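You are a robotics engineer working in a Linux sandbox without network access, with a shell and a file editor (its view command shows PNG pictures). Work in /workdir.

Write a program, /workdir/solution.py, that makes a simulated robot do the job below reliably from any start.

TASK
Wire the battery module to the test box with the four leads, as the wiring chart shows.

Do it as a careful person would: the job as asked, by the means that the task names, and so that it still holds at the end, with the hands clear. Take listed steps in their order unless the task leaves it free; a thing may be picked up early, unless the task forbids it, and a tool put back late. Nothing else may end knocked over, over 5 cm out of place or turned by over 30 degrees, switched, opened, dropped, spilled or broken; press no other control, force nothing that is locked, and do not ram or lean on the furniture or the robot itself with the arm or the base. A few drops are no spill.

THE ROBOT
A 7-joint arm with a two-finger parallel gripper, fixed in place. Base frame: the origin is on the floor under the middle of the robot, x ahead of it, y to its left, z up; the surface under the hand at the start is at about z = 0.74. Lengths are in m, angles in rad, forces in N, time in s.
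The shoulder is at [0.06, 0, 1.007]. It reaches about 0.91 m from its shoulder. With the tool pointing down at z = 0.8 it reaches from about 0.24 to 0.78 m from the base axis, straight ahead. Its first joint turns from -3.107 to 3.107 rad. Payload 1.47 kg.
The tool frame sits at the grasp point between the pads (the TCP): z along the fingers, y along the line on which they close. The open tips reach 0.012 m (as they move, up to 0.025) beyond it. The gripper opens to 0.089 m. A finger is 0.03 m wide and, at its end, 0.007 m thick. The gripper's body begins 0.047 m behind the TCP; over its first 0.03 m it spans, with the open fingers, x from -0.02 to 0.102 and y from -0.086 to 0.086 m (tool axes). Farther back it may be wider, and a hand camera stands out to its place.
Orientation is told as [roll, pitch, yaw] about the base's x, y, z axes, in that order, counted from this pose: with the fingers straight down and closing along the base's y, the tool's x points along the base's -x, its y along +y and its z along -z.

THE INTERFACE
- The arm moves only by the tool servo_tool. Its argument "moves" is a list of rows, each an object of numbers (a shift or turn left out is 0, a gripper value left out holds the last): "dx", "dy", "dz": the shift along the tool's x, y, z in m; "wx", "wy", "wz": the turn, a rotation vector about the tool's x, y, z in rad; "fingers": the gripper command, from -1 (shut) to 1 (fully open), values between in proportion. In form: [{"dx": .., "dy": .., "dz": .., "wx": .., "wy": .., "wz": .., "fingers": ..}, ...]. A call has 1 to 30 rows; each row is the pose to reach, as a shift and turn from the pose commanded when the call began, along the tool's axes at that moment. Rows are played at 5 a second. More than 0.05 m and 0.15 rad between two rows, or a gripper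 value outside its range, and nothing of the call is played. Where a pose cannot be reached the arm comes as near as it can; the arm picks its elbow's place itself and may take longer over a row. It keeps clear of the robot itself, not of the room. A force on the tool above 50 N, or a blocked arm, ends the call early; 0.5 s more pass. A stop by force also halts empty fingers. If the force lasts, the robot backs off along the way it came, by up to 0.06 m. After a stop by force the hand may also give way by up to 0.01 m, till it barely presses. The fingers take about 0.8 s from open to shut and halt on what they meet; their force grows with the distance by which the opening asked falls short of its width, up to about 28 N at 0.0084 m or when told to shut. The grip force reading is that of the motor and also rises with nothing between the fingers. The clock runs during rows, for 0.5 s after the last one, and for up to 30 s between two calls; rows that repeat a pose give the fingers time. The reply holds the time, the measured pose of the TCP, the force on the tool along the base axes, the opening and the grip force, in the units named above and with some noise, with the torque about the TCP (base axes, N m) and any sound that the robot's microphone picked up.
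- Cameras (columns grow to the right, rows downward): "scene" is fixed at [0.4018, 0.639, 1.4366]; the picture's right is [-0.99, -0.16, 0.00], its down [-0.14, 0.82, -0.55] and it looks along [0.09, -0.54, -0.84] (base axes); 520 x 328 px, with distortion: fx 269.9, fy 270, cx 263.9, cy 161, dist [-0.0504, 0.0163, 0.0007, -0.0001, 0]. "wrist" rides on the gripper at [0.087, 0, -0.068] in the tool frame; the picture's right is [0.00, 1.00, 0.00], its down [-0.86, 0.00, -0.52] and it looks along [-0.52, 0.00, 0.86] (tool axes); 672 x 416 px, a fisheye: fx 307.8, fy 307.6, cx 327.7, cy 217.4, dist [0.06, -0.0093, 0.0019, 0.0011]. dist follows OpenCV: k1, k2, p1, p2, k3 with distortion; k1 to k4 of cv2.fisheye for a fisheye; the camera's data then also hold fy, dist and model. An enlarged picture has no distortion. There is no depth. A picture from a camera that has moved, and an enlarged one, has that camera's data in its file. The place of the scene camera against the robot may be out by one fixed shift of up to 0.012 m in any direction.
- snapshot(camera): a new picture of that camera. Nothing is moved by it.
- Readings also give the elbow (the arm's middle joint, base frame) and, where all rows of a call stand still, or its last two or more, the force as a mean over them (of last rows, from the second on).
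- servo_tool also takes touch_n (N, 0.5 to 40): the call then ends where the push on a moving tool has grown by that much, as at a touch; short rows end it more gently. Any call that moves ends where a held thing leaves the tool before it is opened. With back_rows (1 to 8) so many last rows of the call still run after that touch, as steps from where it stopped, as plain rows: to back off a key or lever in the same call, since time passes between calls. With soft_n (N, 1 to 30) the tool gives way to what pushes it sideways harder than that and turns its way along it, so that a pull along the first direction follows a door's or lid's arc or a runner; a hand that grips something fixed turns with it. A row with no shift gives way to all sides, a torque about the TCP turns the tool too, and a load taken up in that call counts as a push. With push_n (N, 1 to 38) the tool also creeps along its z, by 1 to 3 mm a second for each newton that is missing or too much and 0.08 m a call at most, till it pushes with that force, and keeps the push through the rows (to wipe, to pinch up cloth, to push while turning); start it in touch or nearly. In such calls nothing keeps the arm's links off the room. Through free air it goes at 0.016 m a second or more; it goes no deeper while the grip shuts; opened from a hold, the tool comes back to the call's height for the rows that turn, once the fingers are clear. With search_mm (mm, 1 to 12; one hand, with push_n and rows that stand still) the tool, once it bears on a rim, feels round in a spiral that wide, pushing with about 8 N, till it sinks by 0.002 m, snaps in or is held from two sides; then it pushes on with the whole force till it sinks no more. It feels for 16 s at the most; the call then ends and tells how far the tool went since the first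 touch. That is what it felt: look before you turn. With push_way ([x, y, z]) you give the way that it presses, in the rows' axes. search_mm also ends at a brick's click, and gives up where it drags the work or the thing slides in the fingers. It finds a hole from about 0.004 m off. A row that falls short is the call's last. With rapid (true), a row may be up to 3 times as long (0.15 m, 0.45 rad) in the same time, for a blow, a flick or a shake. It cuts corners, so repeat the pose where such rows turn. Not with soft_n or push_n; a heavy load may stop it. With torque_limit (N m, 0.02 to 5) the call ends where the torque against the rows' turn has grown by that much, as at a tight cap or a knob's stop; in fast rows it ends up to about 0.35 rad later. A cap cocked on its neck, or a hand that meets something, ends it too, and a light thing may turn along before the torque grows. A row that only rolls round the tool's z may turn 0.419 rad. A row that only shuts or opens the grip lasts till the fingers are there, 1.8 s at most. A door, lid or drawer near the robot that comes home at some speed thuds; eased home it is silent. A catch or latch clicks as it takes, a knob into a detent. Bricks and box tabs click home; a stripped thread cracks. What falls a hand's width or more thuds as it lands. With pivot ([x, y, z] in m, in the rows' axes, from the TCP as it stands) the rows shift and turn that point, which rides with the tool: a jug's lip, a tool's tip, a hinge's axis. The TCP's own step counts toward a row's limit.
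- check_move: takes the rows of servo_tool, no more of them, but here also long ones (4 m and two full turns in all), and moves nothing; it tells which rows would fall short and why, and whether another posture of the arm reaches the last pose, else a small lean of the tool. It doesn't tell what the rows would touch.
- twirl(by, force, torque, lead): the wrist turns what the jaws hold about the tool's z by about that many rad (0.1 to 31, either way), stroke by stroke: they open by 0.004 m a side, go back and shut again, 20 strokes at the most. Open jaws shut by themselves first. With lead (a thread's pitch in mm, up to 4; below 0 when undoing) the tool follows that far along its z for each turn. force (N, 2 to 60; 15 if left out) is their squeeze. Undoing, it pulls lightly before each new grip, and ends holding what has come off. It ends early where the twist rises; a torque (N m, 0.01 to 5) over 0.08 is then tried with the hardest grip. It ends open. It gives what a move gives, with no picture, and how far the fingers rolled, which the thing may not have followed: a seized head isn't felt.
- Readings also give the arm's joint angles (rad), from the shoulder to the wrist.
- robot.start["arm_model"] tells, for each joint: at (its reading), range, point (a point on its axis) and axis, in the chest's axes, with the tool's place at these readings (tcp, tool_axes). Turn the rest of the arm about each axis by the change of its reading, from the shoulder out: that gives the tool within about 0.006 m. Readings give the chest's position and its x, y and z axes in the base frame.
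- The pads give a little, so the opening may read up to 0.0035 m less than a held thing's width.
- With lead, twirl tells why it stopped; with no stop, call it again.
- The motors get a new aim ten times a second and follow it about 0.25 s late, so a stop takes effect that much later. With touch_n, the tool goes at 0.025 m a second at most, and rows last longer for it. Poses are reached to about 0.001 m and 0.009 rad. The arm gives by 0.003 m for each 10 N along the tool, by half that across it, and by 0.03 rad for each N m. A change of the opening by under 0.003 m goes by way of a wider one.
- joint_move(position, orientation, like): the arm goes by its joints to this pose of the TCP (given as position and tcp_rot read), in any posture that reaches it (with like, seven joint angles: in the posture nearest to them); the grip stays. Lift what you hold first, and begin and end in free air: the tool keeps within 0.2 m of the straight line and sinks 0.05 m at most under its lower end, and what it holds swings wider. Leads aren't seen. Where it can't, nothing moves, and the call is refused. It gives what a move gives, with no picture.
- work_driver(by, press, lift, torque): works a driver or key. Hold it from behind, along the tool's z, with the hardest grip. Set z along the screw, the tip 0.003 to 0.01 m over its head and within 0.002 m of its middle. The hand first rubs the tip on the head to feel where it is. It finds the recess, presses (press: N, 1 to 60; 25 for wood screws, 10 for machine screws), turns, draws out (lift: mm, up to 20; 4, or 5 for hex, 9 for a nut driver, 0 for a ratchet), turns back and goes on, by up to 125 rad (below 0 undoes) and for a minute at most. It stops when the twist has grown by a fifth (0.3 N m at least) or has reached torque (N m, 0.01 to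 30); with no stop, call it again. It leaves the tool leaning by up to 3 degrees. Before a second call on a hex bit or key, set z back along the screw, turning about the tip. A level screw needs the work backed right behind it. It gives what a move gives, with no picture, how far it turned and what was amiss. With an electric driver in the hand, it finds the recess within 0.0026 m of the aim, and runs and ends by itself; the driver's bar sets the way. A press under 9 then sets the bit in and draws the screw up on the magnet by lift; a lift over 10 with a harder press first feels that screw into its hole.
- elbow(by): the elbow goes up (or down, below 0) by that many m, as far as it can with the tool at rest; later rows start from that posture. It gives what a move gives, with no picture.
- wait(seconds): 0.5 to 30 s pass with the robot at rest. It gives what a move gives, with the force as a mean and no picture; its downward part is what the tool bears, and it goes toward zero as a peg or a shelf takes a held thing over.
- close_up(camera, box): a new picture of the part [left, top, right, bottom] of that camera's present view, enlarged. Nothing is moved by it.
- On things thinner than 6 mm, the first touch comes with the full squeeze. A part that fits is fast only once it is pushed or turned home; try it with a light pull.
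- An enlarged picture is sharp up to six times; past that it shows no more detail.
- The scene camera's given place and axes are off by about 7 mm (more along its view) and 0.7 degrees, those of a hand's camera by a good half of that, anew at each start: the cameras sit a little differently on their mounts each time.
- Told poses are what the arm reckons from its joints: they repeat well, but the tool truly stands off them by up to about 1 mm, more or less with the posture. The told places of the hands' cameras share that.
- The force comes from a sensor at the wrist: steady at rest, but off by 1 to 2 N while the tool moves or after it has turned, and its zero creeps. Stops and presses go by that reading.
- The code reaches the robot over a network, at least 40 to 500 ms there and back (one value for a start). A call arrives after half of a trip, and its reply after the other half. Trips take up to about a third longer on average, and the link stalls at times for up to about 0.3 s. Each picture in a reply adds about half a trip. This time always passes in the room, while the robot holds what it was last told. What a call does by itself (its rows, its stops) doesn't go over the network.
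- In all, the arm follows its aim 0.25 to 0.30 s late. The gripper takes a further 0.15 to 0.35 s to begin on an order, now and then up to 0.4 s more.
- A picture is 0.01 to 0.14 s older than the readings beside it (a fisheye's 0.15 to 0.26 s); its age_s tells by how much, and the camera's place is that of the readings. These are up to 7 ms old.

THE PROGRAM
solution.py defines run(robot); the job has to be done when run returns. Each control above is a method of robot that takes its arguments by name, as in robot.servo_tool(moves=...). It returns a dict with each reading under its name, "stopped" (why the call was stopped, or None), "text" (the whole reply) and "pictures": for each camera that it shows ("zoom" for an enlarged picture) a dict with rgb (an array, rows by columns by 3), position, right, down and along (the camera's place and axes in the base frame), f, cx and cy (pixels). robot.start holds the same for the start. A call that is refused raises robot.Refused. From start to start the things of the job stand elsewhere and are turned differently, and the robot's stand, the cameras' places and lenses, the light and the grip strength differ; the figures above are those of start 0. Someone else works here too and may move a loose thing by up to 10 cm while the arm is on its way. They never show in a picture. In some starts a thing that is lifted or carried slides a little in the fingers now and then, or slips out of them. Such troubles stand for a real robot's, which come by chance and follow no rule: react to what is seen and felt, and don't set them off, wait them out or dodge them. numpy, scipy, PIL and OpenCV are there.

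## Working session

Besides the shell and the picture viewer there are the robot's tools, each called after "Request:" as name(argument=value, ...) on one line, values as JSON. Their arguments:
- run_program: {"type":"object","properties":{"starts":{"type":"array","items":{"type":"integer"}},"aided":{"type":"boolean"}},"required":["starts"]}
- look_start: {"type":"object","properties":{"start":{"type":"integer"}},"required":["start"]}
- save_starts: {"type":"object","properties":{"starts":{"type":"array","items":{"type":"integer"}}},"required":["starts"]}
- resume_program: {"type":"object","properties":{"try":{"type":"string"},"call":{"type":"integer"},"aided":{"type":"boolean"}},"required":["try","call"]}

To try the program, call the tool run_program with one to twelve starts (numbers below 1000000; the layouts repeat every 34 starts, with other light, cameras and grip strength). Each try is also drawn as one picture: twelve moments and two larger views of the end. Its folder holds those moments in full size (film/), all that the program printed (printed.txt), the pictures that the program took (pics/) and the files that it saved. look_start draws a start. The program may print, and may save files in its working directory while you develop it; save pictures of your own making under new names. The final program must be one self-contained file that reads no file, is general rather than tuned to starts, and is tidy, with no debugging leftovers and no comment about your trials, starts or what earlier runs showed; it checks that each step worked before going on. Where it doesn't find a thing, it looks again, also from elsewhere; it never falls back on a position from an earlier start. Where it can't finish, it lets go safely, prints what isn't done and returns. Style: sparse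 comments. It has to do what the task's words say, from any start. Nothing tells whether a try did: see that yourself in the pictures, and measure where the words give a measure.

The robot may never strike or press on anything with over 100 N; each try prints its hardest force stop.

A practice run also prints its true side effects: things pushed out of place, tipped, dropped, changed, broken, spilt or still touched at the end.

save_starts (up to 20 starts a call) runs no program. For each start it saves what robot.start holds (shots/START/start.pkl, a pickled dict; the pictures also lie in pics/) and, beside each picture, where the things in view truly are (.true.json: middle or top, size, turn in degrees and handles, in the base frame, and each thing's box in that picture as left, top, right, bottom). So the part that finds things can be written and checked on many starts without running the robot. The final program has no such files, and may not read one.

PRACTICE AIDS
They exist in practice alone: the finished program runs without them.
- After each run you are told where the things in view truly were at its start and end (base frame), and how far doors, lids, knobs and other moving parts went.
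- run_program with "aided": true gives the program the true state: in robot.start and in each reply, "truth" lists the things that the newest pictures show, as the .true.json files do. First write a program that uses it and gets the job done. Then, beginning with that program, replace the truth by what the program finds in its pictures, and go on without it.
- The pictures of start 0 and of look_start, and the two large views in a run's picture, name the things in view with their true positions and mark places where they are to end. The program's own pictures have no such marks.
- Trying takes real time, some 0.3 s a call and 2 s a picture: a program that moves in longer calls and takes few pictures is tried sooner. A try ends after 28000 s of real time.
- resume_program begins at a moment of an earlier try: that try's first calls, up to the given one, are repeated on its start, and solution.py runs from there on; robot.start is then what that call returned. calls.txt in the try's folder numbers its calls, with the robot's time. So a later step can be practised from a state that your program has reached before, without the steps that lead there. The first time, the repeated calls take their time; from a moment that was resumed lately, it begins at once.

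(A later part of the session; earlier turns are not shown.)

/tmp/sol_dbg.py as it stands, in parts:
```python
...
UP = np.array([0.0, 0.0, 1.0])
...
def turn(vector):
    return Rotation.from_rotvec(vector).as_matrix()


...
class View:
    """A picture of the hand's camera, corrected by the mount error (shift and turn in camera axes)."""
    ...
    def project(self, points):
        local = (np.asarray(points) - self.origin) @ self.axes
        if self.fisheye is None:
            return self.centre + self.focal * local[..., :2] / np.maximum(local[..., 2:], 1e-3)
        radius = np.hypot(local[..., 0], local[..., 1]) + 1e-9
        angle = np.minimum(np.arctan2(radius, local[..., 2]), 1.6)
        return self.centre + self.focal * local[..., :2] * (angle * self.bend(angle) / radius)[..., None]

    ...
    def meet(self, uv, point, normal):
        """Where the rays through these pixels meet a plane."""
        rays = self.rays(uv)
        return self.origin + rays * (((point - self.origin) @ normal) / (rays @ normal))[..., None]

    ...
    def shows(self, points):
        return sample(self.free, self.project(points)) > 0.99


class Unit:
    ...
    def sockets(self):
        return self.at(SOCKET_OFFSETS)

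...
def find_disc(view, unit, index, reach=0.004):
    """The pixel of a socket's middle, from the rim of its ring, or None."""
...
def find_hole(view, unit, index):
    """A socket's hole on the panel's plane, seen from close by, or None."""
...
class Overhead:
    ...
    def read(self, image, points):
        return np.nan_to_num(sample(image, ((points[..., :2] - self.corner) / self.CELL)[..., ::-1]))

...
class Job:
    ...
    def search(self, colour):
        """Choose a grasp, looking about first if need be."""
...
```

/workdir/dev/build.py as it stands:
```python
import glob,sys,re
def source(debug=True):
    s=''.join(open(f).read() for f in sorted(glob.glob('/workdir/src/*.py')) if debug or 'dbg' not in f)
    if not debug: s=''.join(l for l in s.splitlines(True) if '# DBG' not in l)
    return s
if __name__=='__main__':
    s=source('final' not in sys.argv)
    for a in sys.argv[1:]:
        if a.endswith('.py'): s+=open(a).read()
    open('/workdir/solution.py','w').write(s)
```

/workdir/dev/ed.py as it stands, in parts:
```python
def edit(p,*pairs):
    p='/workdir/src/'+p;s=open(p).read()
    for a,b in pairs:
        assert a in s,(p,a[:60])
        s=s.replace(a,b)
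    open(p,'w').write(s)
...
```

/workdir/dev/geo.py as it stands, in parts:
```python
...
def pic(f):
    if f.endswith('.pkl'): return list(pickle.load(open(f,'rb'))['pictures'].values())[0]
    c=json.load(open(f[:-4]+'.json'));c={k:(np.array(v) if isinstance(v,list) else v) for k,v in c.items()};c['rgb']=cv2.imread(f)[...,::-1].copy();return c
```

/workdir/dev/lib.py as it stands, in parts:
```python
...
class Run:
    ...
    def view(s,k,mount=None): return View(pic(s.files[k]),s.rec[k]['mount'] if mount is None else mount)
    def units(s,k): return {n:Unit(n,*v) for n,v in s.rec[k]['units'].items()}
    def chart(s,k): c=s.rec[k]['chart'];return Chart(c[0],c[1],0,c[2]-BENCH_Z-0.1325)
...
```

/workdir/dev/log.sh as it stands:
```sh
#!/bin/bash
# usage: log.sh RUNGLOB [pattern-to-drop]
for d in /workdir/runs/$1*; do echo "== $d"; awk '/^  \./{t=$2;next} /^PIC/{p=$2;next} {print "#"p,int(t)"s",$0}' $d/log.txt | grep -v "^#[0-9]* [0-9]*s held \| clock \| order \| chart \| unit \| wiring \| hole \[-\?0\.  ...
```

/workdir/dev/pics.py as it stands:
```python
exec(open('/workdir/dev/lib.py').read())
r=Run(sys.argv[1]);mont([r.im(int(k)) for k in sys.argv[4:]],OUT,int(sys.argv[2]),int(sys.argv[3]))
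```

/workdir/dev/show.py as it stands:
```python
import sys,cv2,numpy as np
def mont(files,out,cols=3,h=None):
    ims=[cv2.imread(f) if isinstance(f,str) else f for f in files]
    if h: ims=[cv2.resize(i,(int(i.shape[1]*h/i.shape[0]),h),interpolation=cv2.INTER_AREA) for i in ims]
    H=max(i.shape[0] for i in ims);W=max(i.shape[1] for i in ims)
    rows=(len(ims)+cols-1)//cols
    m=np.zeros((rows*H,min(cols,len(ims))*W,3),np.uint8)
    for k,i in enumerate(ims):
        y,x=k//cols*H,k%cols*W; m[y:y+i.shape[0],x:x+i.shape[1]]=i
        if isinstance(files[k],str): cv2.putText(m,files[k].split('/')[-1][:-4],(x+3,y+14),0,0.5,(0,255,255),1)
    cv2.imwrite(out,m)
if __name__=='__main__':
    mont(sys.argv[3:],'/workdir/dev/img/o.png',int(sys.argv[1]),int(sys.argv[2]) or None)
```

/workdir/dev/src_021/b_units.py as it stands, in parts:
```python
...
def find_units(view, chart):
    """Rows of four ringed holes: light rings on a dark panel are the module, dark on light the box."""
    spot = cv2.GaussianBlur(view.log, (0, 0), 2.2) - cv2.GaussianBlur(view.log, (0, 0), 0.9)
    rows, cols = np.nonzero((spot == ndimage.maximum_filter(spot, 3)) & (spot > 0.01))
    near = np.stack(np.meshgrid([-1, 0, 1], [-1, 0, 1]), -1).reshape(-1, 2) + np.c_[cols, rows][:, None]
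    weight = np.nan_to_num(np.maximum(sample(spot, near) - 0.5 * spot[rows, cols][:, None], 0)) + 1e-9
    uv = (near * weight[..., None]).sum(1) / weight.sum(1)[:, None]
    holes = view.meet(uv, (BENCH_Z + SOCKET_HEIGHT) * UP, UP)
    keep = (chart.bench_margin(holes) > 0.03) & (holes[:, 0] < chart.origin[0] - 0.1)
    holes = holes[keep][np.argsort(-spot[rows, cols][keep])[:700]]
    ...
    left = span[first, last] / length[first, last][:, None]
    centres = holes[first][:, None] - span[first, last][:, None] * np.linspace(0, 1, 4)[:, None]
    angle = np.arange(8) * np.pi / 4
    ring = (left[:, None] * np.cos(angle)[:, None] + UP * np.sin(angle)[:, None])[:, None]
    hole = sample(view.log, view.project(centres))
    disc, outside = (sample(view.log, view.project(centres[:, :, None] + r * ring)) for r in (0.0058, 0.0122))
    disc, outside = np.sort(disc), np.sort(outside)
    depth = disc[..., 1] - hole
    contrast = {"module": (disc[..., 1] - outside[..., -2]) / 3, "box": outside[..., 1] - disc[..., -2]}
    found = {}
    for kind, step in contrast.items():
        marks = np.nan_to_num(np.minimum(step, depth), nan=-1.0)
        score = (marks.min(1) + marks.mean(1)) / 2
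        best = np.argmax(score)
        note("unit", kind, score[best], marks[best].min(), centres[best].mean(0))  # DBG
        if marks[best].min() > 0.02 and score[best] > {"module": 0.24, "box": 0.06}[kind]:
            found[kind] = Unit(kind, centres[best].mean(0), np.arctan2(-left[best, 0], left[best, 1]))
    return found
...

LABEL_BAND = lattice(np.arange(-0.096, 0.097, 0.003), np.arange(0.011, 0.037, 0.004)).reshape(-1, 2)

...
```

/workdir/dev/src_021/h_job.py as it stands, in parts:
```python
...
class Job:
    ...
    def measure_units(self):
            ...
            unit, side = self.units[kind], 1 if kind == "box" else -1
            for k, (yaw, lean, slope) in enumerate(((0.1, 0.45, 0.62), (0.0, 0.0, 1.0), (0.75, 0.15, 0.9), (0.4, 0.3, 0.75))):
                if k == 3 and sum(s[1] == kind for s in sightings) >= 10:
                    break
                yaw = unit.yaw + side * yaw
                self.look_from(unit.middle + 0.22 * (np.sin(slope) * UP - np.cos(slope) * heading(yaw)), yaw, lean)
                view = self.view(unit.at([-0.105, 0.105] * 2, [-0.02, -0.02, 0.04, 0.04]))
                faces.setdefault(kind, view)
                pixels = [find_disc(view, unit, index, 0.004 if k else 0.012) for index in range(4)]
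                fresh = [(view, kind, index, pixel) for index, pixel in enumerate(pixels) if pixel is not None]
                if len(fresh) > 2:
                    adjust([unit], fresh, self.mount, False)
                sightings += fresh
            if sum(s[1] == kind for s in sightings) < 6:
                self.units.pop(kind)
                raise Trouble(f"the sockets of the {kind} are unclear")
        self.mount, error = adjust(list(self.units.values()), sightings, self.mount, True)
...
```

```bash
cd /workdir && for d in runs/01[49]_* runs/02[01]_*; do echo "$(basename $d) $(grep -m2 '^unit' $d/log.txt | awk '{printf "%s %s %s | ",$2,$3,$4}') $(grep -m1 '^mount' $d/log.txt | sed 's/.*\] \([0-9.e-]*\) \([0-9]*\) (.m.*/\1 \2/' | cut -c1-40) $(grep -c TROUBLE $d/log.txt)"; done
```

```text
014_start35 module 0.4165 0.4041 | box 0.2041 0.1919 |   30
014_start36 module 0.4306 0.4251 | box 0.2194 0.2002 |  0.0001075 24 1
014_start41 module 0.4389 0.438 | box 0.2294 0.22 |  0.0001117 24 1
014_start42 module 0.4031 0.3876 | box 0.2462 0.2395 |  0.0001908 24 8
014_start48 module 0.4408 0.4395 | box 0.2392 0.2357 |  0.000174 22 7
014_start50 module 0.3832 0.3746 | box 0.2358 0.2213 |  0.0001148 24 13
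014_start54 module 0.4083 0.3929 | box 0.2177 0.2023 |  8.474e-05 24 3
014_start55 module 0.3979 0.3973 | box 0.2293 0.216 |  0.0001106 24 13
014_start58 module 0.4364 0.4294 | box 0.2499 0.2462 |  0.000134 24 10
014_start62 module 0.4687 0.4622 | box 0.2539 0.2481 |  0.0001185 24 0
014_start63 module 0.4862 0.4579 | box 0.2564 0.2512 |  9.59e-05 24 1
014_start67 module 0.431 0.4135 | box 0.2422 0.2302 |  0.000116 24 3
019_start100 module 0.4571 0.4507 | box 0.2413 0.2376 |  9.282e-05 24 2
019_start69 module 0.3942 0.3849 | box 0.2413 0.2288 |  0.0001141 24 0
019_start70 module 0.4329 0.4179 | box 0.2179 0.1962 |  8.522e-05 24 0
019_start76 module 0.4588 0.4269 | box 0.2579 0.2504 |  0.0001173 24 0
019_start82 module 0.4237 0.4206 | box 0.2252 0.2154 |  0.0001177 24 0
019_start84 module 0.4205 0.4104 | box 0.2361 0.2212 |  0.0001115 24 27
019_start88 module 0.4204 0.4067 | box 0.2447 0.2402 |  0.0001284 24 1
019_start89 module 0.4209 0.4099 | box 0.2509 0.239 |  7.407e-05 24 1
019_start94 module 0.441 0.4386 | box 0.2508 0.2451 |  0.0001646 24 0
019_start96 module 0.4757 0.4692 | box 0.2454 0.2344 |  0.000237 24 1
019_start97 module 0.3668 0.3415 | box 0.225 0.2073 |  8.275e-05 24 3
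019_start98 module 0.4048 0.3984 | box 0.2031 0.194 |  9.28e-05 23 5
020_start102 module -0.05438 -0.07053 | box 0.2502 0.2376 |  mount [-0.0024 -0.0001 -0.0006 -0.0019 - 0
020_start104 module 0.4299 0.421 | box 0.1526 0.09141 |  0.0001362 24 1
020_start105 module 0.4052 0.3909 | box 0.2037 0.194 |  0.0001019 23 0
020_start106 module 0.4284 0.4128 | box 0.2338 0.2231 |  8.548e-05 24 6
020_start108 module 0.4396 0.4224 | box 0.2386 0.2205 |  8.711e-05 24 29
020_start111 module 0.4474 0.437 | box 0.2062 0.1858 |  0.0001591 23 0
020_start112 module 0.4806 0.4666 | box 0.2173 0.1989 |  0.0001005 24 0
020_start113 module 0.4356 0.4285 | box 0.2523 0.2475 |  8.58e-05 24 0
020_start114 module 0.4232 0.4119 | box 0.2527 0.2465 |  8.643e-05 24 2
020_start115 module 0.4387 0.4302 | box 0.2458 0.2419 |  8.747e-05 24 30
020_start117 module 0.448 0.4413 | box 0.2131 0.1917 |  0.000114 24 1
020_start118 module 0.4074 0.3979 | box 0.2328 0.2314 |  0.000131 24 4
021_start107 module 0.3992 0.392 | box 0.1678 0.1505 |   36
021_start119 module 0.4208 0.4051 | box 0.2353 0.2172 |  7.975e-05 24 0
021_start120 module 0.3856 0.3718 | box 0.2371 0.2345 |  9.733e-05 24 0
021_start121 module 0.4132 0.4058 | box 0.2539 0.2486 |  8.226e-05 25 0
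021_start124 module 0.4462 0.4399 | box 0.2576 0.2562 |  8.396e-05 24 1
021_start125 module 0.4838 0.4687 | box 0.2431 0.2398 |  0.0001874 24 2
021_start127 module 0.3517 0.3273 | box 0.2298 0.2264 |  4.665e-05 24 6
021_start129 module 0.3829 0.3643 | box 0.2527 0.2446 |  9.441e-05 22 2
021_start133 module 0.4669 0.4496 | box 0.2478 0.236 |  9.859e-05 24 0
021_start140 module 0.43 0.4194 | box 0.2539 0.2475 |  0.0001048 24 4
021_start142 module -0.003412 -0.004112 | box 0.2287 0.2139 |  mount [0.0014 0.0028 -0.0025 -0.0027 0.0 0
021_start149 module 0.4707 0.4672 | box 0.2557 0.2521 |  0.000144 24 0
```

```bash
cd /workdir && cat > dev/t_hole.py <<'EOF'
exec(open('/workdir/dev/lib.py').read())
for d in sorted(glob.glob('/workdir/runs/02[01]_*')+glob.glob('/workdir/runs/019_*')):
    r=Run(d)
    n=next((k for k,x in enumerate(r.rec) if x['wiring']),None)
    if n is None: continue
    U=r.units(n);mount=r.rec[n]['mount'];out={'module':[],'box':[]};cnt={'module':[0,0,0],'box':[0,0,0]}
    for k in range(3,min(n,12)):
        v=r.view(k,mount)
        if v.fisheye is not None: continue
        for kind,u in U.items():
            if not v.shows(u.sockets()).all() or np.linalg.norm(v.origin-u.middle)>0.25: continue
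            for i in range(4):
                a=find_disc(v,u,i,0.004);b=find_hole(v,u,i)
                cnt[kind][0]+=1;cnt[kind][1]+=a is not None;cnt[kind][2]+=b is not None
                if a is not None and b is not None:
                    out[kind].append((b-v.meet(a,u.middle,u.inward))@turn(u.yaw*UP))
    print(os.path.basename(d),*[f"{k} {cnt[k]} {np.mean(o,0)[1:]*1000} {np.abs(o).max()*1000:.2f}" if o else f"{k} {cnt[k]}" for k,o in out.items()])
EOF
python3 dev/t_hole.py
```

```text
019_start100 module [12, 12, 12] [-0.1178 -0.6393] 0.85 box [12, 12, 12] [ 0.165  -0.4626] 0.64
019_start69 module [12, 12, 12] [-0.1115 -0.6213] 0.84 box [12, 12, 12] [ 0.1746 -0.4461] 0.66
019_start70 module [12, 12, 12] [-0.1006 -0.6246] 0.82 box [12, 12, 12] [ 0.2093 -0.4513] 0.66
019_start76 module [12, 12, 12] [-0.1058 -0.635 ] 0.82 box [12, 12, 12] [ 0.1821 -0.4466] 0.62
019_start82 module [12, 12, 12] [-0.1108 -0.6043] 0.81 box [12, 12, 12] [ 0.1779 -0.4386] 0.62
019_start84 module [12, 12, 12] [-0.1162 -0.631 ] 0.85 box [12, 12, 12] [ 0.1833 -0.4395] 0.62
019_start88 module [12, 12, 12] [-0.0995 -0.6242] 0.83 box [12, 12, 12] [ 0.1795 -0.4458] 0.61
019_start89 module [12, 12, 12] [-0.1246 -0.6365] 0.82 box [12, 12, 12] [ 0.1696 -0.4552] 0.63
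019_start94 module [12, 12, 12] [-0.1171 -0.6254] 0.81 box [12, 12, 12] [ 0.1834 -0.4373] 0.60
019_start96 module [12, 12, 12] [-0.1125 -0.6269] 0.84 box [12, 12, 12] [ 0.1774 -0.4538] 0.64
019_start97 module [12, 12, 12] [-0.1197 -0.6503] 0.86 box [12, 12, 12] [ 0.186  -0.4508] 0.62
019_start98 module [12, 12, 12] [-0.1237 -0.6291] 0.85 box [12, 11, 11] [ 0.0866 -0.4289] 0.59
020_start102 module [12, 12, 12] [-0.1165 -0.6244] 0.81 box [12, 12, 12] [ 0.178  -0.4399] 0.61
020_start104 module [12, 12, 12] [-0.0991 -0.6217] 0.83 box [12, 12, 11] [ 0.2234 -0.4452] 0.62
020_start105 module [12, 12, 12] [-0.1129 -0.6235] 0.84 box [12, 11, 11] [ 0.0952 -0.4361] 0.62
020_start106 module [12, 12, 12] [-0.1137 -0.6256] 0.85 box [12, 12, 12] [ 0.1712 -0.446 ] 0.65
020_start108 module [12, 12, 12] [-0.123  -0.6458] 0.87 box [12, 12, 12] [ 0.1894 -0.4525] 0.61
020_start111 module [12, 12, 12] [-0.1121 -0.6285] 0.83 box [12, 11, 11] [ 0.0979 -0.4435] 0.61
020_start112 module [12, 12, 12] [-0.1085 -0.6307] 0.86 box [12, 12, 12] [ 0.1792 -0.4436] 0.60
020_start113 module [12, 12, 12] [-0.1084 -0.6313] 0.86 box [12, 12, 12] [ 0.1819 -0.4335] 0.61
020_start114 module [12, 12, 12] [-0.1161 -0.6175] 0.81 box [12, 12, 12] [ 0.1892 -0.4527] 0.65
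020_start115 module [12, 12, 12] [-0.1156 -0.6288] 0.85 box [12, 12, 12] [ 0.1747 -0.4389] 0.62
020_start117 module [12, 12, 12] [-0.114  -0.6353] 0.86 box [12, 12, 12] [ 0.2    -0.4489] 0.62
020_start118 module [12, 12, 12] [-0.117  -0.6344] 0.84 box [12, 12, 12] [ 0.1889 -0.446 ] 0.64
021_start119 module [12, 12, 12] [-0.1071 -0.6156] 0.84 box [12, 12, 12] [ 0.1885 -0.4447] 0.63
021_start120 module [12, 12, 12] [-0.1192 -0.622 ] 0.83 box [12, 12, 12] [ 0.1789 -0.4568] 0.64
021_start121 module [16, 16, 16] [-0.1195 -0.6062] 0.88 box [12, 12, 12] [ 0.1708 -0.4596] 0.62
021_start124 module [12, 12, 12] [-0.118  -0.6388] 0.85 box [12, 12, 12] [ 0.1768 -0.4601] 0.66
021_start125 module [12, 12, 12] [-0.1062 -0.6144] 0.82 box [12, 12, 12] [ 0.1797 -0.4428] 0.64
021_start127 module [12, 12, 12] [-0.111 -0.622] 0.81 box [12, 12, 12] [ 0.1838 -0.4566] 0.65
021_start129 module [16, 16, 16] [-0.1208 -0.5714] 0.83 box [12, 12, 12] [ 0.1624 -0.4445] 0.61
021_start133 module [12, 12, 12] [-0.1189 -0.6346] 0.85 box [12, 12, 12] [ 0.1673 -0.4661] 0.64
021_start140 module [12, 12, 12] [-0.1089 -0.628 ] 0.83 box [12, 12, 12] [ 0.1633 -0.4688] 0.65
021_start142 module [12, 12, 12] [-0.1035 -0.62  ] 0.84 box [12, 12, 11] [ 0.1764 -0.4363] 0.63
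021_start149 module [12, 12, 12] [-0.1018 -0.6329] 0.82 box [12, 12, 12] [ 0.187  -0.4676] 0.63
```

```bash
cd /workdir && cat > /tmp/e.py <<'EOF'
exec(open('/workdir/dev/ed.py').read())
edit('b_units.py',
('''    """Rows of four ringed holes: light rings on a dark panel are the module, dark on light the box."""''',
 '''    """Rows of four ringed holes: light rings on a dark panel are the module; dark on light, or lost in glare, the box."""'''),
('''    contrast = {"module": (disc[..., 1] - outside[..., -2]) / 3, "box": outside[..., 1] - disc[..., -2]}
''','''    glare = (np.minimum(disc[..., 1], outside[..., 1]) > np.log(230.0)) * depth / 6
    contrast = {"module": (disc[..., 1] - outside[..., -2]) / 3, "box": np.maximum(outside[..., 1] - disc[..., -2], glare)}
'''),
('''LABEL_BAND =''','''def find_socket(view, unit, index, reach):
    """The pixel of a socket's middle, by its ring or else by its hole; None if neither shows."""
    pixel = find_disc(view, unit, index, reach)
    hole = find_hole(view, unit, index) if pixel is None else None
    return pixel if hole is None else view.project(hole + 0.0005 * UP)


LABEL_BAND ='''))
edit('h_job.py',('pixels = [find_disc(view','pixels = [find_socket(view'))
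EOF
python3 /tmp/e.py && cat > dev/t_glare.py <<'EOF'
exec(open('/workdir/dev/lib.py').read())
import builtins
def vw(r,k,gain,mount=np.zeros(6)):
    p=dict(pic(r.files[k]));p['rgb']=np.clip(p['rgb']*gain,0,255).astype(np.uint8);return View(p,mount)
for d in sorted(glob.glob('/workdir/runs/021_*')+glob.glob('/workdir/runs/020_*')):
    r=Run(d);n=next((k for k,x in enumerate(r.rec) if x['wiring']),5);U=r.units(n);s=''
    for gain in (0.5,1,1.25,1.5):
        f=find_units(vw(r,2,gain),r.chart(2))
        s+=' | '+' '.join(f"{k[0]}{1000*np.linalg.norm(u.middle-U[k].middle):.0f}" for k,u in f.items())
    print(os.path.basename(d),s)
EOF
python3 dev/t_glare.py
```

```text
020_start102  | b4 | b4 | b4 | b4
020_start104  | m9 b6 | m9 b6 | m9 b6 | m9 b6
020_start105  | m3 b6 | m3 b6 | m3 b6 | m3 b6
020_start106  | m4 b2 | m4 b2 | m4 b2 | m4 b2
020_start108  | m6 b6 | m6 b6 | m6 b6 | m6 b6
020_start111  | m1 b3 | m1 b3 | m1 b3 | m1 b3
020_start112  | m5 b5 | m5 b5 | m5 b5 | m5 b5
020_start113  | m7 b5 | m7 b5 | m7 b5 | m7 b5
020_start114  | m4 b3 | m4 b3 | m4 b3 | m4 b3
020_start115  | m5 b4 | m5 b4 | m5 b4 | m5 b4
020_start117  | m5 b6 | m5 b6 | m5 b6 | m5 b6
020_start118  | m3 b1 | m3 b1 | m3 b1 | m3 b1
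021_start107  | m4 b0 | m4 b0 | m4 b0 | m4 b0
021_start119  | m2 b1 | m2 b1 | m2 b1 | m2 b1
021_start120  | m7 b4 | m7 b4 | m7 b4 | m7 b4
021_start121  | m9 b7 | m9 b7 | m9 b7 | m9 b7
021_start124  | m13 b11 | m13 b11 | m13 b11 | m13 b11
021_start125  | m4 b1 | m4 b1 | m4 b1 | m4 b1
021_start127  | m1 b3 | m1 b3 | m1 b3 | m1 b3
021_start129  | m5 b5 | m5 b5 | m5 b5 | m5 b5
021_start133  | m1 b3 | m1 b3 | m1 b3 | m1 b3
021_start140  | m4 b4 | m4 b4 | m4 b4 | m4 b4
021_start142  | b9 | b9 | b9 | b9
021_start149  | m3 b2 | m3 b2 | m3 b2 | m3 b2
```

```bash
cd /workdir && grep -n "above 50\|force" runs/021_start124/log.txt | cut -c1-220 | head; W=150 dev/log.sh 021_start124 " scan\| in \[\| trace \| hole \| mount \| check " | head -80
```

```text
103:  . 149.7 [0.5979 -0.0058 0.8071] [-0.007, -0.15, 0.244] F [-0.3, 0.3, 0.2] w 0.0129 q [0.983 -0.785 0.695 -2.88] stopped in row 7: the force on the tool changed by as much as was aske  
138:  . 225.2 [0.5948 -0.1964 0.8067] [0.002, -0.167, -0.321] F [1.2, -0.8, -1.7] w 0.0129 q [-0.349 0.302 0.559 2.899] stopped in row 12: the force on the tool changed by as much as was ask  
170:  . 291.3 [0.6315 -0.0969 0.807] [0.0, -0.092, 0.256] F [1.0, 0.2, 1.3] w 0.0129 q [-0.681 0.6 0.796 2.314] stopped in row 11: the force on the tool changed by as much as was ask  
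201:  . 353.6 [0.5781 -0.2409 0.8074] [-0.002, -0.209, -0.321] F [-1.1, 0.9, 0.7] w 0.0123 q [-0.562 0.546 0.546 2.641] stopped in row 11: the force on the tool changed by as much as was ask  
229:  . 383.3 [0.5953 -0.2475 0.8118] [0.009, -0.25, -0.281] F [-3.9, 2.7, 2.9] w 0.0129 q [-0.529 0.593 0.538 2.56] stopped in row 6: the force on the tool passed its limit at 50 N (the   
239:  . 401 [0.452 -0.2465 0.7774] [-0.016, -0.595, -0.171] F [0.6, 0.2, 0.9] w 0.0129 q [-0.485 1.993 0.302 0.932] stopped in row 16: the force on the tool changed by as much as was ask  
276:  . 467.9 [0.5778 -0.2397 0.8038] [-0.003, -0.182, -0.342] F [0.1, 0.1, -0.1] w 0.0132 q [0.492 -0.405 0.548 -2.962] stopped in row 6: the force on the tool changed by as much as was aske  
304:  . 526 [0.5564 -0.3339 0.807] [0.002, -0.192, -0.337] F [1.8, -1.1, -1.1] w 0.0129 q [0.054 0.051 0.557 2.829] stopped in row 11: the force on the tool changed by as much as was ask  
334:  . 586.7 [0.6174 -0.0505 0.8068] [0.003, -0.159, 0.248] F [1.8, 0.0, -1.1] w 0.0129 q [0.192 -0.037 0.552 2.803] stopped in row 11: the force on the tool changed by as much as was ask  
390:  . 767.9 [0.5568 0.161 0.7705] [0.002, -0.181, 1.162] F [-0.1, -0.1, 1.2] w 0.0244 q [0.052 0.264 0.476 2.032] stopped in row 10: the force on the tool changed by as much as was ask  
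== /workdir/runs/021_start124
#8 38s TROUBLE the labels are unclear
#20 99s CHOICE red module [.6076 .3162] (.0,.18,.0,.008,.024,.0) .5316 True
#21 112s grasp [.6072 .3158] -7.979 ((.0,.18,.0,.008,.024,.0),.49,True)
#22 157s pushed 18 {'search_mm': 5} [-.0016 .0005 -.0008] True
#22 162s CHOICE red box [.601 .2723] (.0,.18,.0,.008,.024,.0) .2276 True
#23 172s grasp [.6039 .2604] 44.21 ((.0,.18,.0,.008,.024,.0),.13,True)
#24 186s grasp [.6041 .2601] 44.43 ((.0,.18,.0,.008,.024,.0),.12,True)
#25 227s pushed 18 {} [-.0003 -0. .0005] True
#25 236s CHOICE black module [.7043 .1693] (.0,.08,-.15,.008,.02,.002) .9627 True
#26 250s grasp [.7035 .169] 19.7 ((.0,.08,-.15,.008,.02,.002),.97,True)
#27 293s pushed 18 {} [.0006 .0005 -.0005] True
#27 301s CHOICE black box [.6886 .2106] (.0,.18,.0,.008,.024,.0) .1651 True
#28 310s grasp [.6872 .209] 31.71 ((.0,.18,.0,.008,.024,.0),.03,True)
#29 355s pushed 18 {} [.0039 .0001 .0027] False
#29 357s pushed 22 {} [-.0025 .0004 -.0003] False
#29 359s pushed 26 {} [-.0102 .0003 -.0012] False
#29 361s pushed 29 {} [-.0133 -.0002 -.0016] False
#30 377s pushed 18 {} [-.0129 .0006 -.0002] False
#30 379s pushed 22 {} [-.0131 .0005 -.0002] False
#30 381s pushed 26 {} [-.0132 .0005 -.0002] False
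#30 383s pushed 29 {} [-.0147 .0005 -.0006] False
#31 392s lay (array([ .4757,-.2496, .7465 ]),(-.1831),(1.8019))
#33 412s panel box [.004 .001 -.02] .8409
#34 425s panel box [0. -.001 .01] .9071
#35 425s CHOICE black box [.4645 -.2596] (.0,.18,.0,.008,.024,.0) .3065 True
#36 441s grasp [.4627 -.2589] -55.6 ((.0,.18,.0,.008,.024,.0),.29,True)
#37 472s pushed 18 {'search_mm': 5} [-.001 -.0001 -.0007] True
#37 476s CHOICE blue box [.5897 -.5499] (.0,.18,.0,.008,.024,.0) .0111 True
#38 492s grasp [.5892 -.5488] -33.3 ((.0,.18,.0,.008,.024,.0),.11,True)
#39 527s pushed 18 {} [-.0013 .0002 .0004] True
#39 534s CHOICE blue module [.5336 -.6006] (.0,.18,.0,.008,.024,.0) .0222 True
#40 541s grasp [.5264 -.5916] -51.02 ((.0,.18,.0,.008,.024,.0),.27,True)
#41 588s pushed 18 {} [-.0007 .0001 .0008] True
#45 620s FETCH yellow pinch [.5798 -.4635 .7425] .0134 (.0,.0,.0,.0,.024,.0) .4248
#45 661s LANE yellow [.5747 .2506] [-.5309 -.8475 -0.]
#46 752s CHOICE yellow module [.5619 .1727 .7483] (.0,.18,.0,.008,.024,.0) 0 True
#47 760s grasp [.5612 .173 .7492] 66.52 ((.0,.18,.0,.008,.024,.0),.0,True)
#48 788s pushed 18 {} [-.0008 .0003 .0014] True
#48 797s CHOICE yellow box [.6391 .209] (.0,.18,.0,.008,.024,.0) .0111 True
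#49 804s grasp [.6419 .2087] 26.87 ((.0,.18,.0,.008,.024,.0),.04,True)
#50 849s pushed 18 {} [-.0014 -.0004 .0002] True
#51 859s panel box [0. -.001 .01] .8316
#53 872s panel module [-.0005 -.0005 0.] .9689
```

```bash
cd /workdir && sed -n 192,240p runs/021_start124/log.txt | cut -c1-230; python3 dev/pics.py 021_start124 3 520 28 29 30 31 32 37
```

```text
  . 321.2 [0.664 0.1946 0.8466] [-0.004, -0.18, 0.557] F [0.0, 0.1, -0.4] w 0.0129 q [-0.325 0.319 0.757 2.683]   
  . 341.3 [0.5307 -0.1699 0.8451] [0.005, -0.173, -0.196] F [-0.4, 0.4, 0.0] w 0.0123 q [-0.66 0.316 0.562 2.749]   
  . 344.9 [0.537 -0.2282 0.8473] [-0.002, -0.169, -0.312] F [0.1, 0.2, -0.2] w 0.0123 q [-0.677 0.382 0.614 2.73]   
  . 347.8 [0.5559 -0.2337 0.8062] [0.0, -0.18, -0.312] F [0.0, 0.3, 0.0] w 0.0123 q [-0.583 0.517 0.55 2.642]   
PIC 29
held black [-0.0094 0. 0.0237] 0.0123 change [0.0004 0.0003 -0.0016 0.0206 0.0481 0.0052] 0.7531 [0.75]
hole [0. -0. 0.] tip [0. 0. 0.]
  . 349.6 [0.5624 -0.2368 0.8077] [0.002, -0.22, -0.312] F [-0.1, 0.2, 0.1] w 0.0123 q [-0.564 0.55 0.503 2.615]   
  . 350.7 [0.5652 -0.2375 0.8087] [0.002, -0.22, -0.312] F [-0.1, 0.0, 0.0] w 0.0123 q [-0.562 0.548 0.51 2.616]   
  . 353.6 [0.5781 -0.2409 0.8074] [-0.002, -0.209, -0.321] F [-1.1, 0.9, 0.7] w 0.0123 q [-0.562 0.546 0.546 2.641] stopped in row 11: the force on the tool changed by as much as was ask  
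in [0.0053 -0.0005 0.0004] False
  . 355.5 [0.5792 -0.2419 0.8051] [0.002, -0.195, -0.321] F [-16.5, 7.1, 2.7] w 0.0123 q [-0.56 0.546 0.569 2.642]   
pushed 18 {} [0.0039 0.0001 0.0027] False
  . 357.4 [0.5852 -0.2441 0.8081] [0.002, -0.194, -0.321] F [-16.3, 7.0, 2.4] w 0.0129 q [-0.562 0.541 0.588 2.651]   
pushed 22 {} [-0.0025 0.0004 -0.0003] False
  . 359.2 [0.5926 -0.2464 0.809] [0.004, -0.187, -0.32] F [-22.9, 9.9, 5.3] w 0.0129 q [-0.559 0.539 0.618 2.656]   
pushed 26 {} [-0.0102 0.0003 -0.0012] False
  . 361.1 [0.5957 -0.2469 0.8094] [0.005, -0.187, -0.321] F [-24.2, 11.3, 7.0] w 0.0129 q [-0.557 0.541 0.625 2.66]   
pushed 29 {} [-0.0133 -0.0002 -0.0016] False
  . 362.2 [0.5956 -0.2467 0.8093] [0.002, -0.195, -0.323] F [-11.1, 4.4, -1.2] w 0.0129 q [-0.559 0.545 0.607 2.656]   
  . 363.3 [0.5955 -0.2464 0.8107] [0.0, -0.207, -0.321] F [-5.7, 1.9, -2.3] w 0.0129 q [-0.559 0.548 0.59 2.655]   
  . 364.4 [0.5953 -0.2464 0.8111] [-0.002, -0.213, -0.321] F [-3.1, 0.7, -2.2] w 0.0129 q [-0.559 0.55 0.581 2.651]   
  . 368.1 [0.5584 -0.2345 0.8102] [0.0, -0.221, -0.321] F [0.1, 0.1, -0.2] w 0.0129 q [-0.579 0.545 0.497 2.627]   
  . 369.2 [0.5543 -0.2334 0.8073] [0.0, -0.221, -0.313] F [0.1, 0.2, -0.1] w 0.0129 q [-0.574 0.552 0.485 2.609]   
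PIC 30
held black [-0.0095 0.0003 0.0253] 0.0129 change [-0.0002 -0.0007 -0.0044 0.0731 0.0646 -0.05] 0.4074 [0.29, 0.41, 0.2, 0.32, 0.22]
hole [0. -0. 0.] tip [0. 0. 0.]
  . 371.7 [0.5617 -0.2366 0.8117] [-0.007, -0.286, -0.267] F [0.0, 0.1, -0.2] w 0.0129 q [-0.527 0.606 0.41 2.512]   
  . 372.8 [0.5631 -0.2367 0.8103] [0.007, -0.284, -0.271] F [0.1, 0.2, 0.0] w 0.0129 q [-0.515 0.621 0.421 2.498]   
  . 375.8 [0.5847 -0.2431 0.8113] [0.007, -0.284, -0.271] F [-0.1, 0.0, -0.3] w 0.0129 q [-0.508 0.623 0.461 2.513]   
in [-0.0033 -0.0004 -0.0001] False
  . 377.7 [0.5936 -0.247 0.8114] [0.01, -0.264, -0.276] F [-17.7, 7.2, 6.6] w 0.0129 q [-0.518 0.607 0.515 2.541]   
pushed 18 {} [-0.0129 0.0006 -0.0002] False
  . 379.6 [0.5938 -0.247 0.8114] [0.011, -0.258, -0.278] F [-20.3, 8.4, 6.5] w 0.0129 q [-0.52 0.602 0.522 2.546]   
pushed 22 {} [-0.0131 0.0005 -0.0002] False
  . 381.5 [0.5939 -0.247 0.8114] [0.007, -0.257, -0.277] F [-24.2, 10.1, 6.7] w 0.0129 q [-0.524 0.599 0.524 2.552]   
pushed 26 {} [-0.0132 0.0005 -0.0002] False
  . 383.3 [0.5953 -0.2475 0.8118] [0.009, -0.25, -0.281] F [-3.9, 2.7, 2.9] w 0.0129 q [-0.529 0.593 0.538 2.56] stopped in row 6: the force on the tool passed its limit at 50 N (the   
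pushed 29 {} [-0.0147 0.0005 -0.0006] False
  . 384.4 [0.5952 -0.2474 0.8118] [0.009, -0.251, -0.281] F [-0.6, 0.3, -0.1] w 0.0129 q [-0.527 0.595 0.534 2.56]   
  . 388.3 [0.5547 -0.2334 0.8109] [0.009, -0.251, -0.279] F [0.2, -0.2, -0.2] w 0.0129 q [-0.552 0.586 0.457 2.536]   
  . 389.5 [0.5528 -0.2343 0.8118] [0.002, -0.29, -0.269] F [0.1, 0.1, -0.1] w 0.0129 q [-0.529 0.623 0.396 2.487]   
PIC 31
held black [-0.0084 -0.0004 0.0295] 0.0129 change [-0.0004 0.0007 -0.0042 0.0364 0.3134 0.0302] 0.7381 [0.44, 0.74, 0.33, 0.73, 0.34]
  . 392.2 [0.5333 -0.2271 0.851] [0.002, -0.29, -0.269] F [0.1, 0.1, -0.4] w 0.0129 q [-0.648 0.459 0.443 2.604]   
lay (array([ 0.47578469, -0.24961628,  0.7465    ]), np.float64(-0.18316573046928797), np.float64(1.8019224208414624))
  . 396.9 [0.4524 -0.245 0.8489] [-0.014, -0.597, -0.171] F [0.2, 0.6, -0.3] w 0.0129 q [-0.476 1.471 0.169 1.417]   
  . 401 [0.452 -0.2465 0.7774] [-0.016, -0.595, -0.171] F [0.6, 0.2, 0.9] w 0.0129 q [-0.485 1.993 0.302 0.932] stopped in row 16: the force on the tool changed by as much as was ask  
  . 402.9 [0.452 -0.2465 0.7774] [-0.016, -0.595, -0.171] F [0.1, 0.0, 0.0] w 0.0263 q [-0.485 1.991 0.302 0.932]   
```

View /workdir/dev/img/o.png

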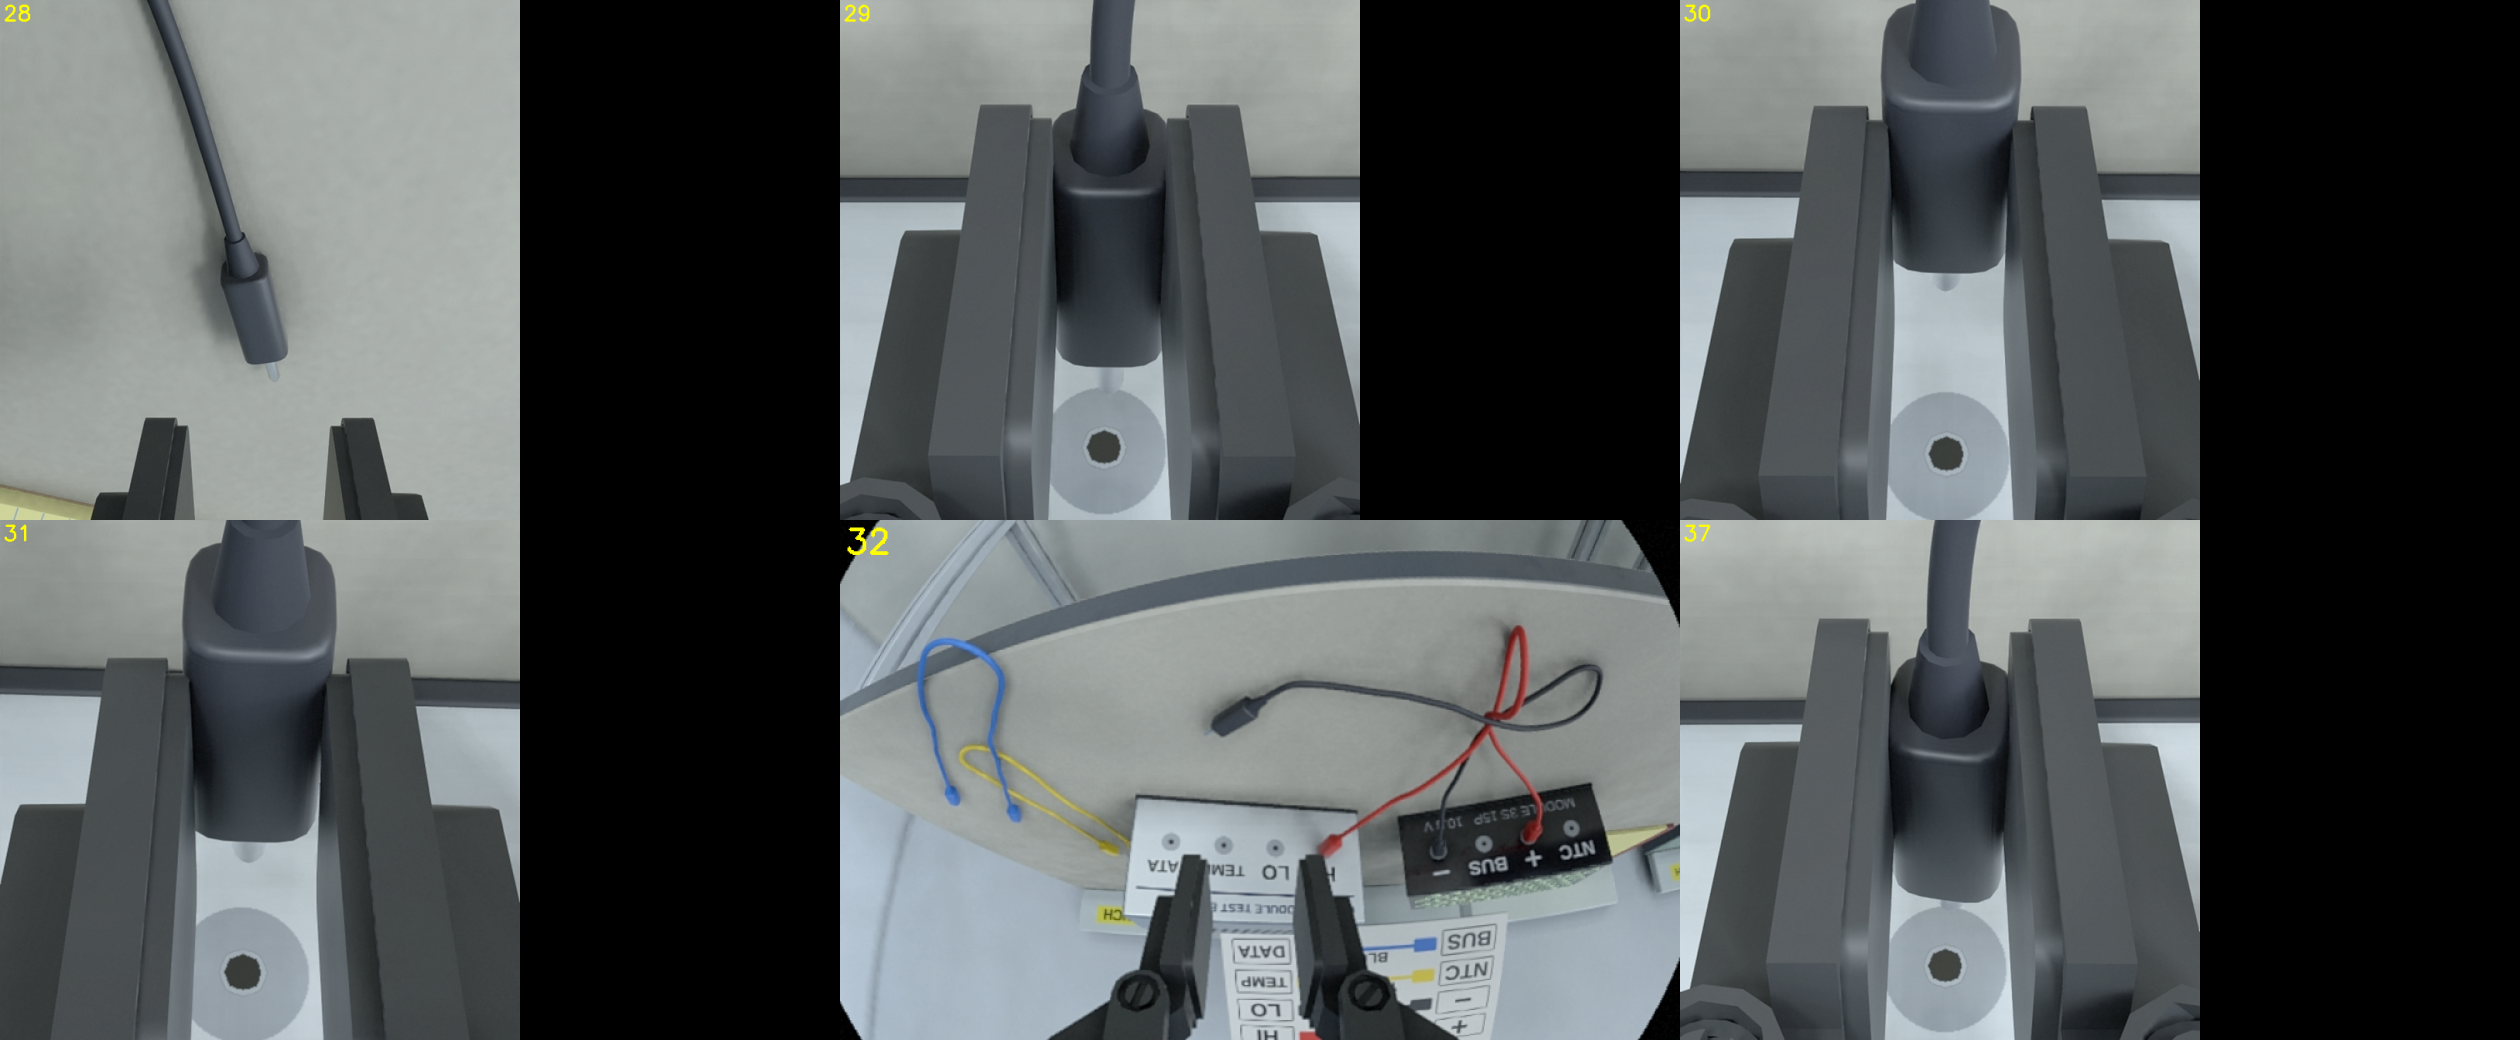

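```bash
cd /workdir && python3 - <<'EOF'
import glob,re
import numpy as np
ok=[]
for f in sorted(glob.glob('runs/019*/log.txt')+glob.glob('runs/02*/log.txt')+glob.glob('runs/014*/log.txt')):
    seq=[];allseq=[];w=None;lastw=None
    for l in open(f):
        m=re.search(r' w ([0-9.]+) ',l)
        if m: lastw=m.group(1)
        if l.startswith('in ['):
            if seq: allseq.append(seq)
            seq=[(lastw,float(l[4:].split()[0]),l.strip().endswith('True'))]
        elif l.startswith('pushed'):
            v=l[l.index('} [')+3:].split()[0]
            seq.append((l.split()[1]+('s' if 'search' in l else ''),float(v),l.strip().endswith('True')))
    if seq: allseq.append(seq)
    for s in allseq:
        if len(s)>2 or not s[-1][2]: print(f.split('/')[1],' '.join(f'{a}:{b*1000:.1f}{"*" if c else ""}' for a,b,c in s))
        if s[-1][2]: ok.append(s[-1][1])
ok=np.array(ok);print(len(ok),np.percentile(ok,[0,1,5,50,95,100])*1000)
EOF
```

```text
014_start36 0.0129:5.8 {}:3.8 {}:0.3
014_start36 0.0129:5.2 {}:2.1 {}:-1.3*
014_start42 0.0124:4.5 {}:1.1 {}:-4.4*
014_start48 0.0129:7.0 {}:5.6 {}:2.8
014_start48 0.0129:4.6 {}:2.2 {}:-1.8*
014_start54 0.0128:6.2 {}:4.5 {}:0.1*
014_start54 0.0128:5.3 {}:3.5 {}:-0.6*
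014_start55 0.0128:5.9 {}:4.3 {}:-2.8
014_start67 0.0128:6.8 {}:4.7 {}:3.3
019_start89 0.0127:1.6 18:-0.9 22:-5.8*
019_start94 0.0133:2.3 18:-2.3 22:-4.5*
019_start96 0.0128:5.9 18:1.4 22:-7.0*
019_start96 0.0128:7.4 18:5.2 22:-3.3*
020_start102 0.0127:10.6 18s:2.5 22:-3.0*
020_start104 0.0144:10.7 18s:0.6 22:-1.1 26:-5.3*
020_start106 0.0129:1.7 18:-2.8 22:-4.5*
020_start118 0.0128:7.1 18:4.6 22:-2.0*
021_start124 0.0123:5.3 18:3.9 22:-2.5 26:-10.2 29:-13.3
021_start124 0.0129:-3.3 18:-12.9 22:-13.1 26:-13.2 29:-14.7
021_start125 0.0136:6.4 18:3.8 22:-0.9*
021_start133 0.0127:13.9 18s:4.4 22:-2.3*
358 [-7.    -4.715 -3.1   -1.     0.515  2.9  ]
```

```bash
cd /workdir && for s in 125 127 140 142 129; do W=130 dev/log.sh 021_start$s " scan\| in \[\| trace \| hole \| grasp \| mount \| pushed \| check \| LANE \|CHOICE.*True\| panel " ; done
```

```text
== /workdir/runs/021_start125
#21 346s TROUBLE the black plug is not where it was seen
#28 462s FETCH yellow pinch [.519 -.4161 .7425] .5888 (.0,.0,.0,.0,.024,.0) .7419
#33 546s FETCH yellow pinch [.4976 -.401 .7428] -.3307 (.0,.0,.0,.0,.024,.0) .4814
#35 684s TROUBLE the yellow plug is not where it was seen
== /workdir/runs/021_start127
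#17 212s TROUBLE the red plug is not where it was seen
#18 223s TROUBLE there is no room to take the red plug
#22 250s FETCH red pinch [.5395 .3303 .7425] .3117 (.0,.0,.0,.0,.024,.0) .2256
#22 285s TROUBLE the red cable was missed
#26 305s FETCH red pinch [.568 .3218 .7426] .4398 (pi,.0,.0,.0,.024,.0) .1773
#37 579s lay (array([ .4751,-.3003, .7465 ]),(-.2637),(2.0578))
#42 697s TROUBLE the socket for the blue lead is not in sight
#53 838s CHOICE yellow box [.5986 -.3151 .7603] (.0,.18,.15,.008,.024,.0) 1.418 False
#54 849s TROUBLE there is no room to take the yellow plug
#58 874s FETCH yellow pinch [.4634 -.4075 .7425] .8051 (.0,.0,.0,.0,.024,.0) .4976
#60 935s TROUBLE there is no room to take the yellow plug
#64 963s FETCH yellow pinch [.5213 -.2829 .7435] -.2147 (.0,.0,.0,.0,.024,.0) .3398
#69 1045s FETCH yellow pinch [.393 -.2354 .7426] -.5481 (pi,.0,.0,.0,.024,.0) 1.046
== /workdir/runs/021_start140
#16 180s TROUBLE the black plug is not where it was seen
#18 214s TROUBLE the black plug was missed
#20 234s TROUBLE the black plug is not where it was seen
#23 281s TROUBLE the black plug was missed
#28 309s FETCH black pinch [.4012 -.0203 .7454] .8713 (.0,.0,.0,.0,.024,.0) .6138
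== /workdir/runs/021_start142
#16 83s FETCH red pinch [.5514 .565 .7425] .0351 (.0,.15,.0,.0,.024,.0) .9957
#25 303s FETCH black pinch [.669 .3408 .7426] .2941 (.0,.0,.0,.0,.024,.0) .4324
#28 451s lay (array([ .5506,-.0250, .7465 ]),(-.3453),(-.9598))
#33 510s lay (array([ 5.5075e-01,-1.5491e-05, 7.4650e-01]),(-.3000),(-1.0738))
#38 567s lay (array([ 5.5075e-01,-1.5491e-05, 7.4650e-01]),(-.3000),(-1.0497))
== /workdir/runs/021_start129
#30 598s TROUBLE the socket for the yellow lead is not in sight
#36 687s TROUBLE the yellow plug is not where it was seen
```

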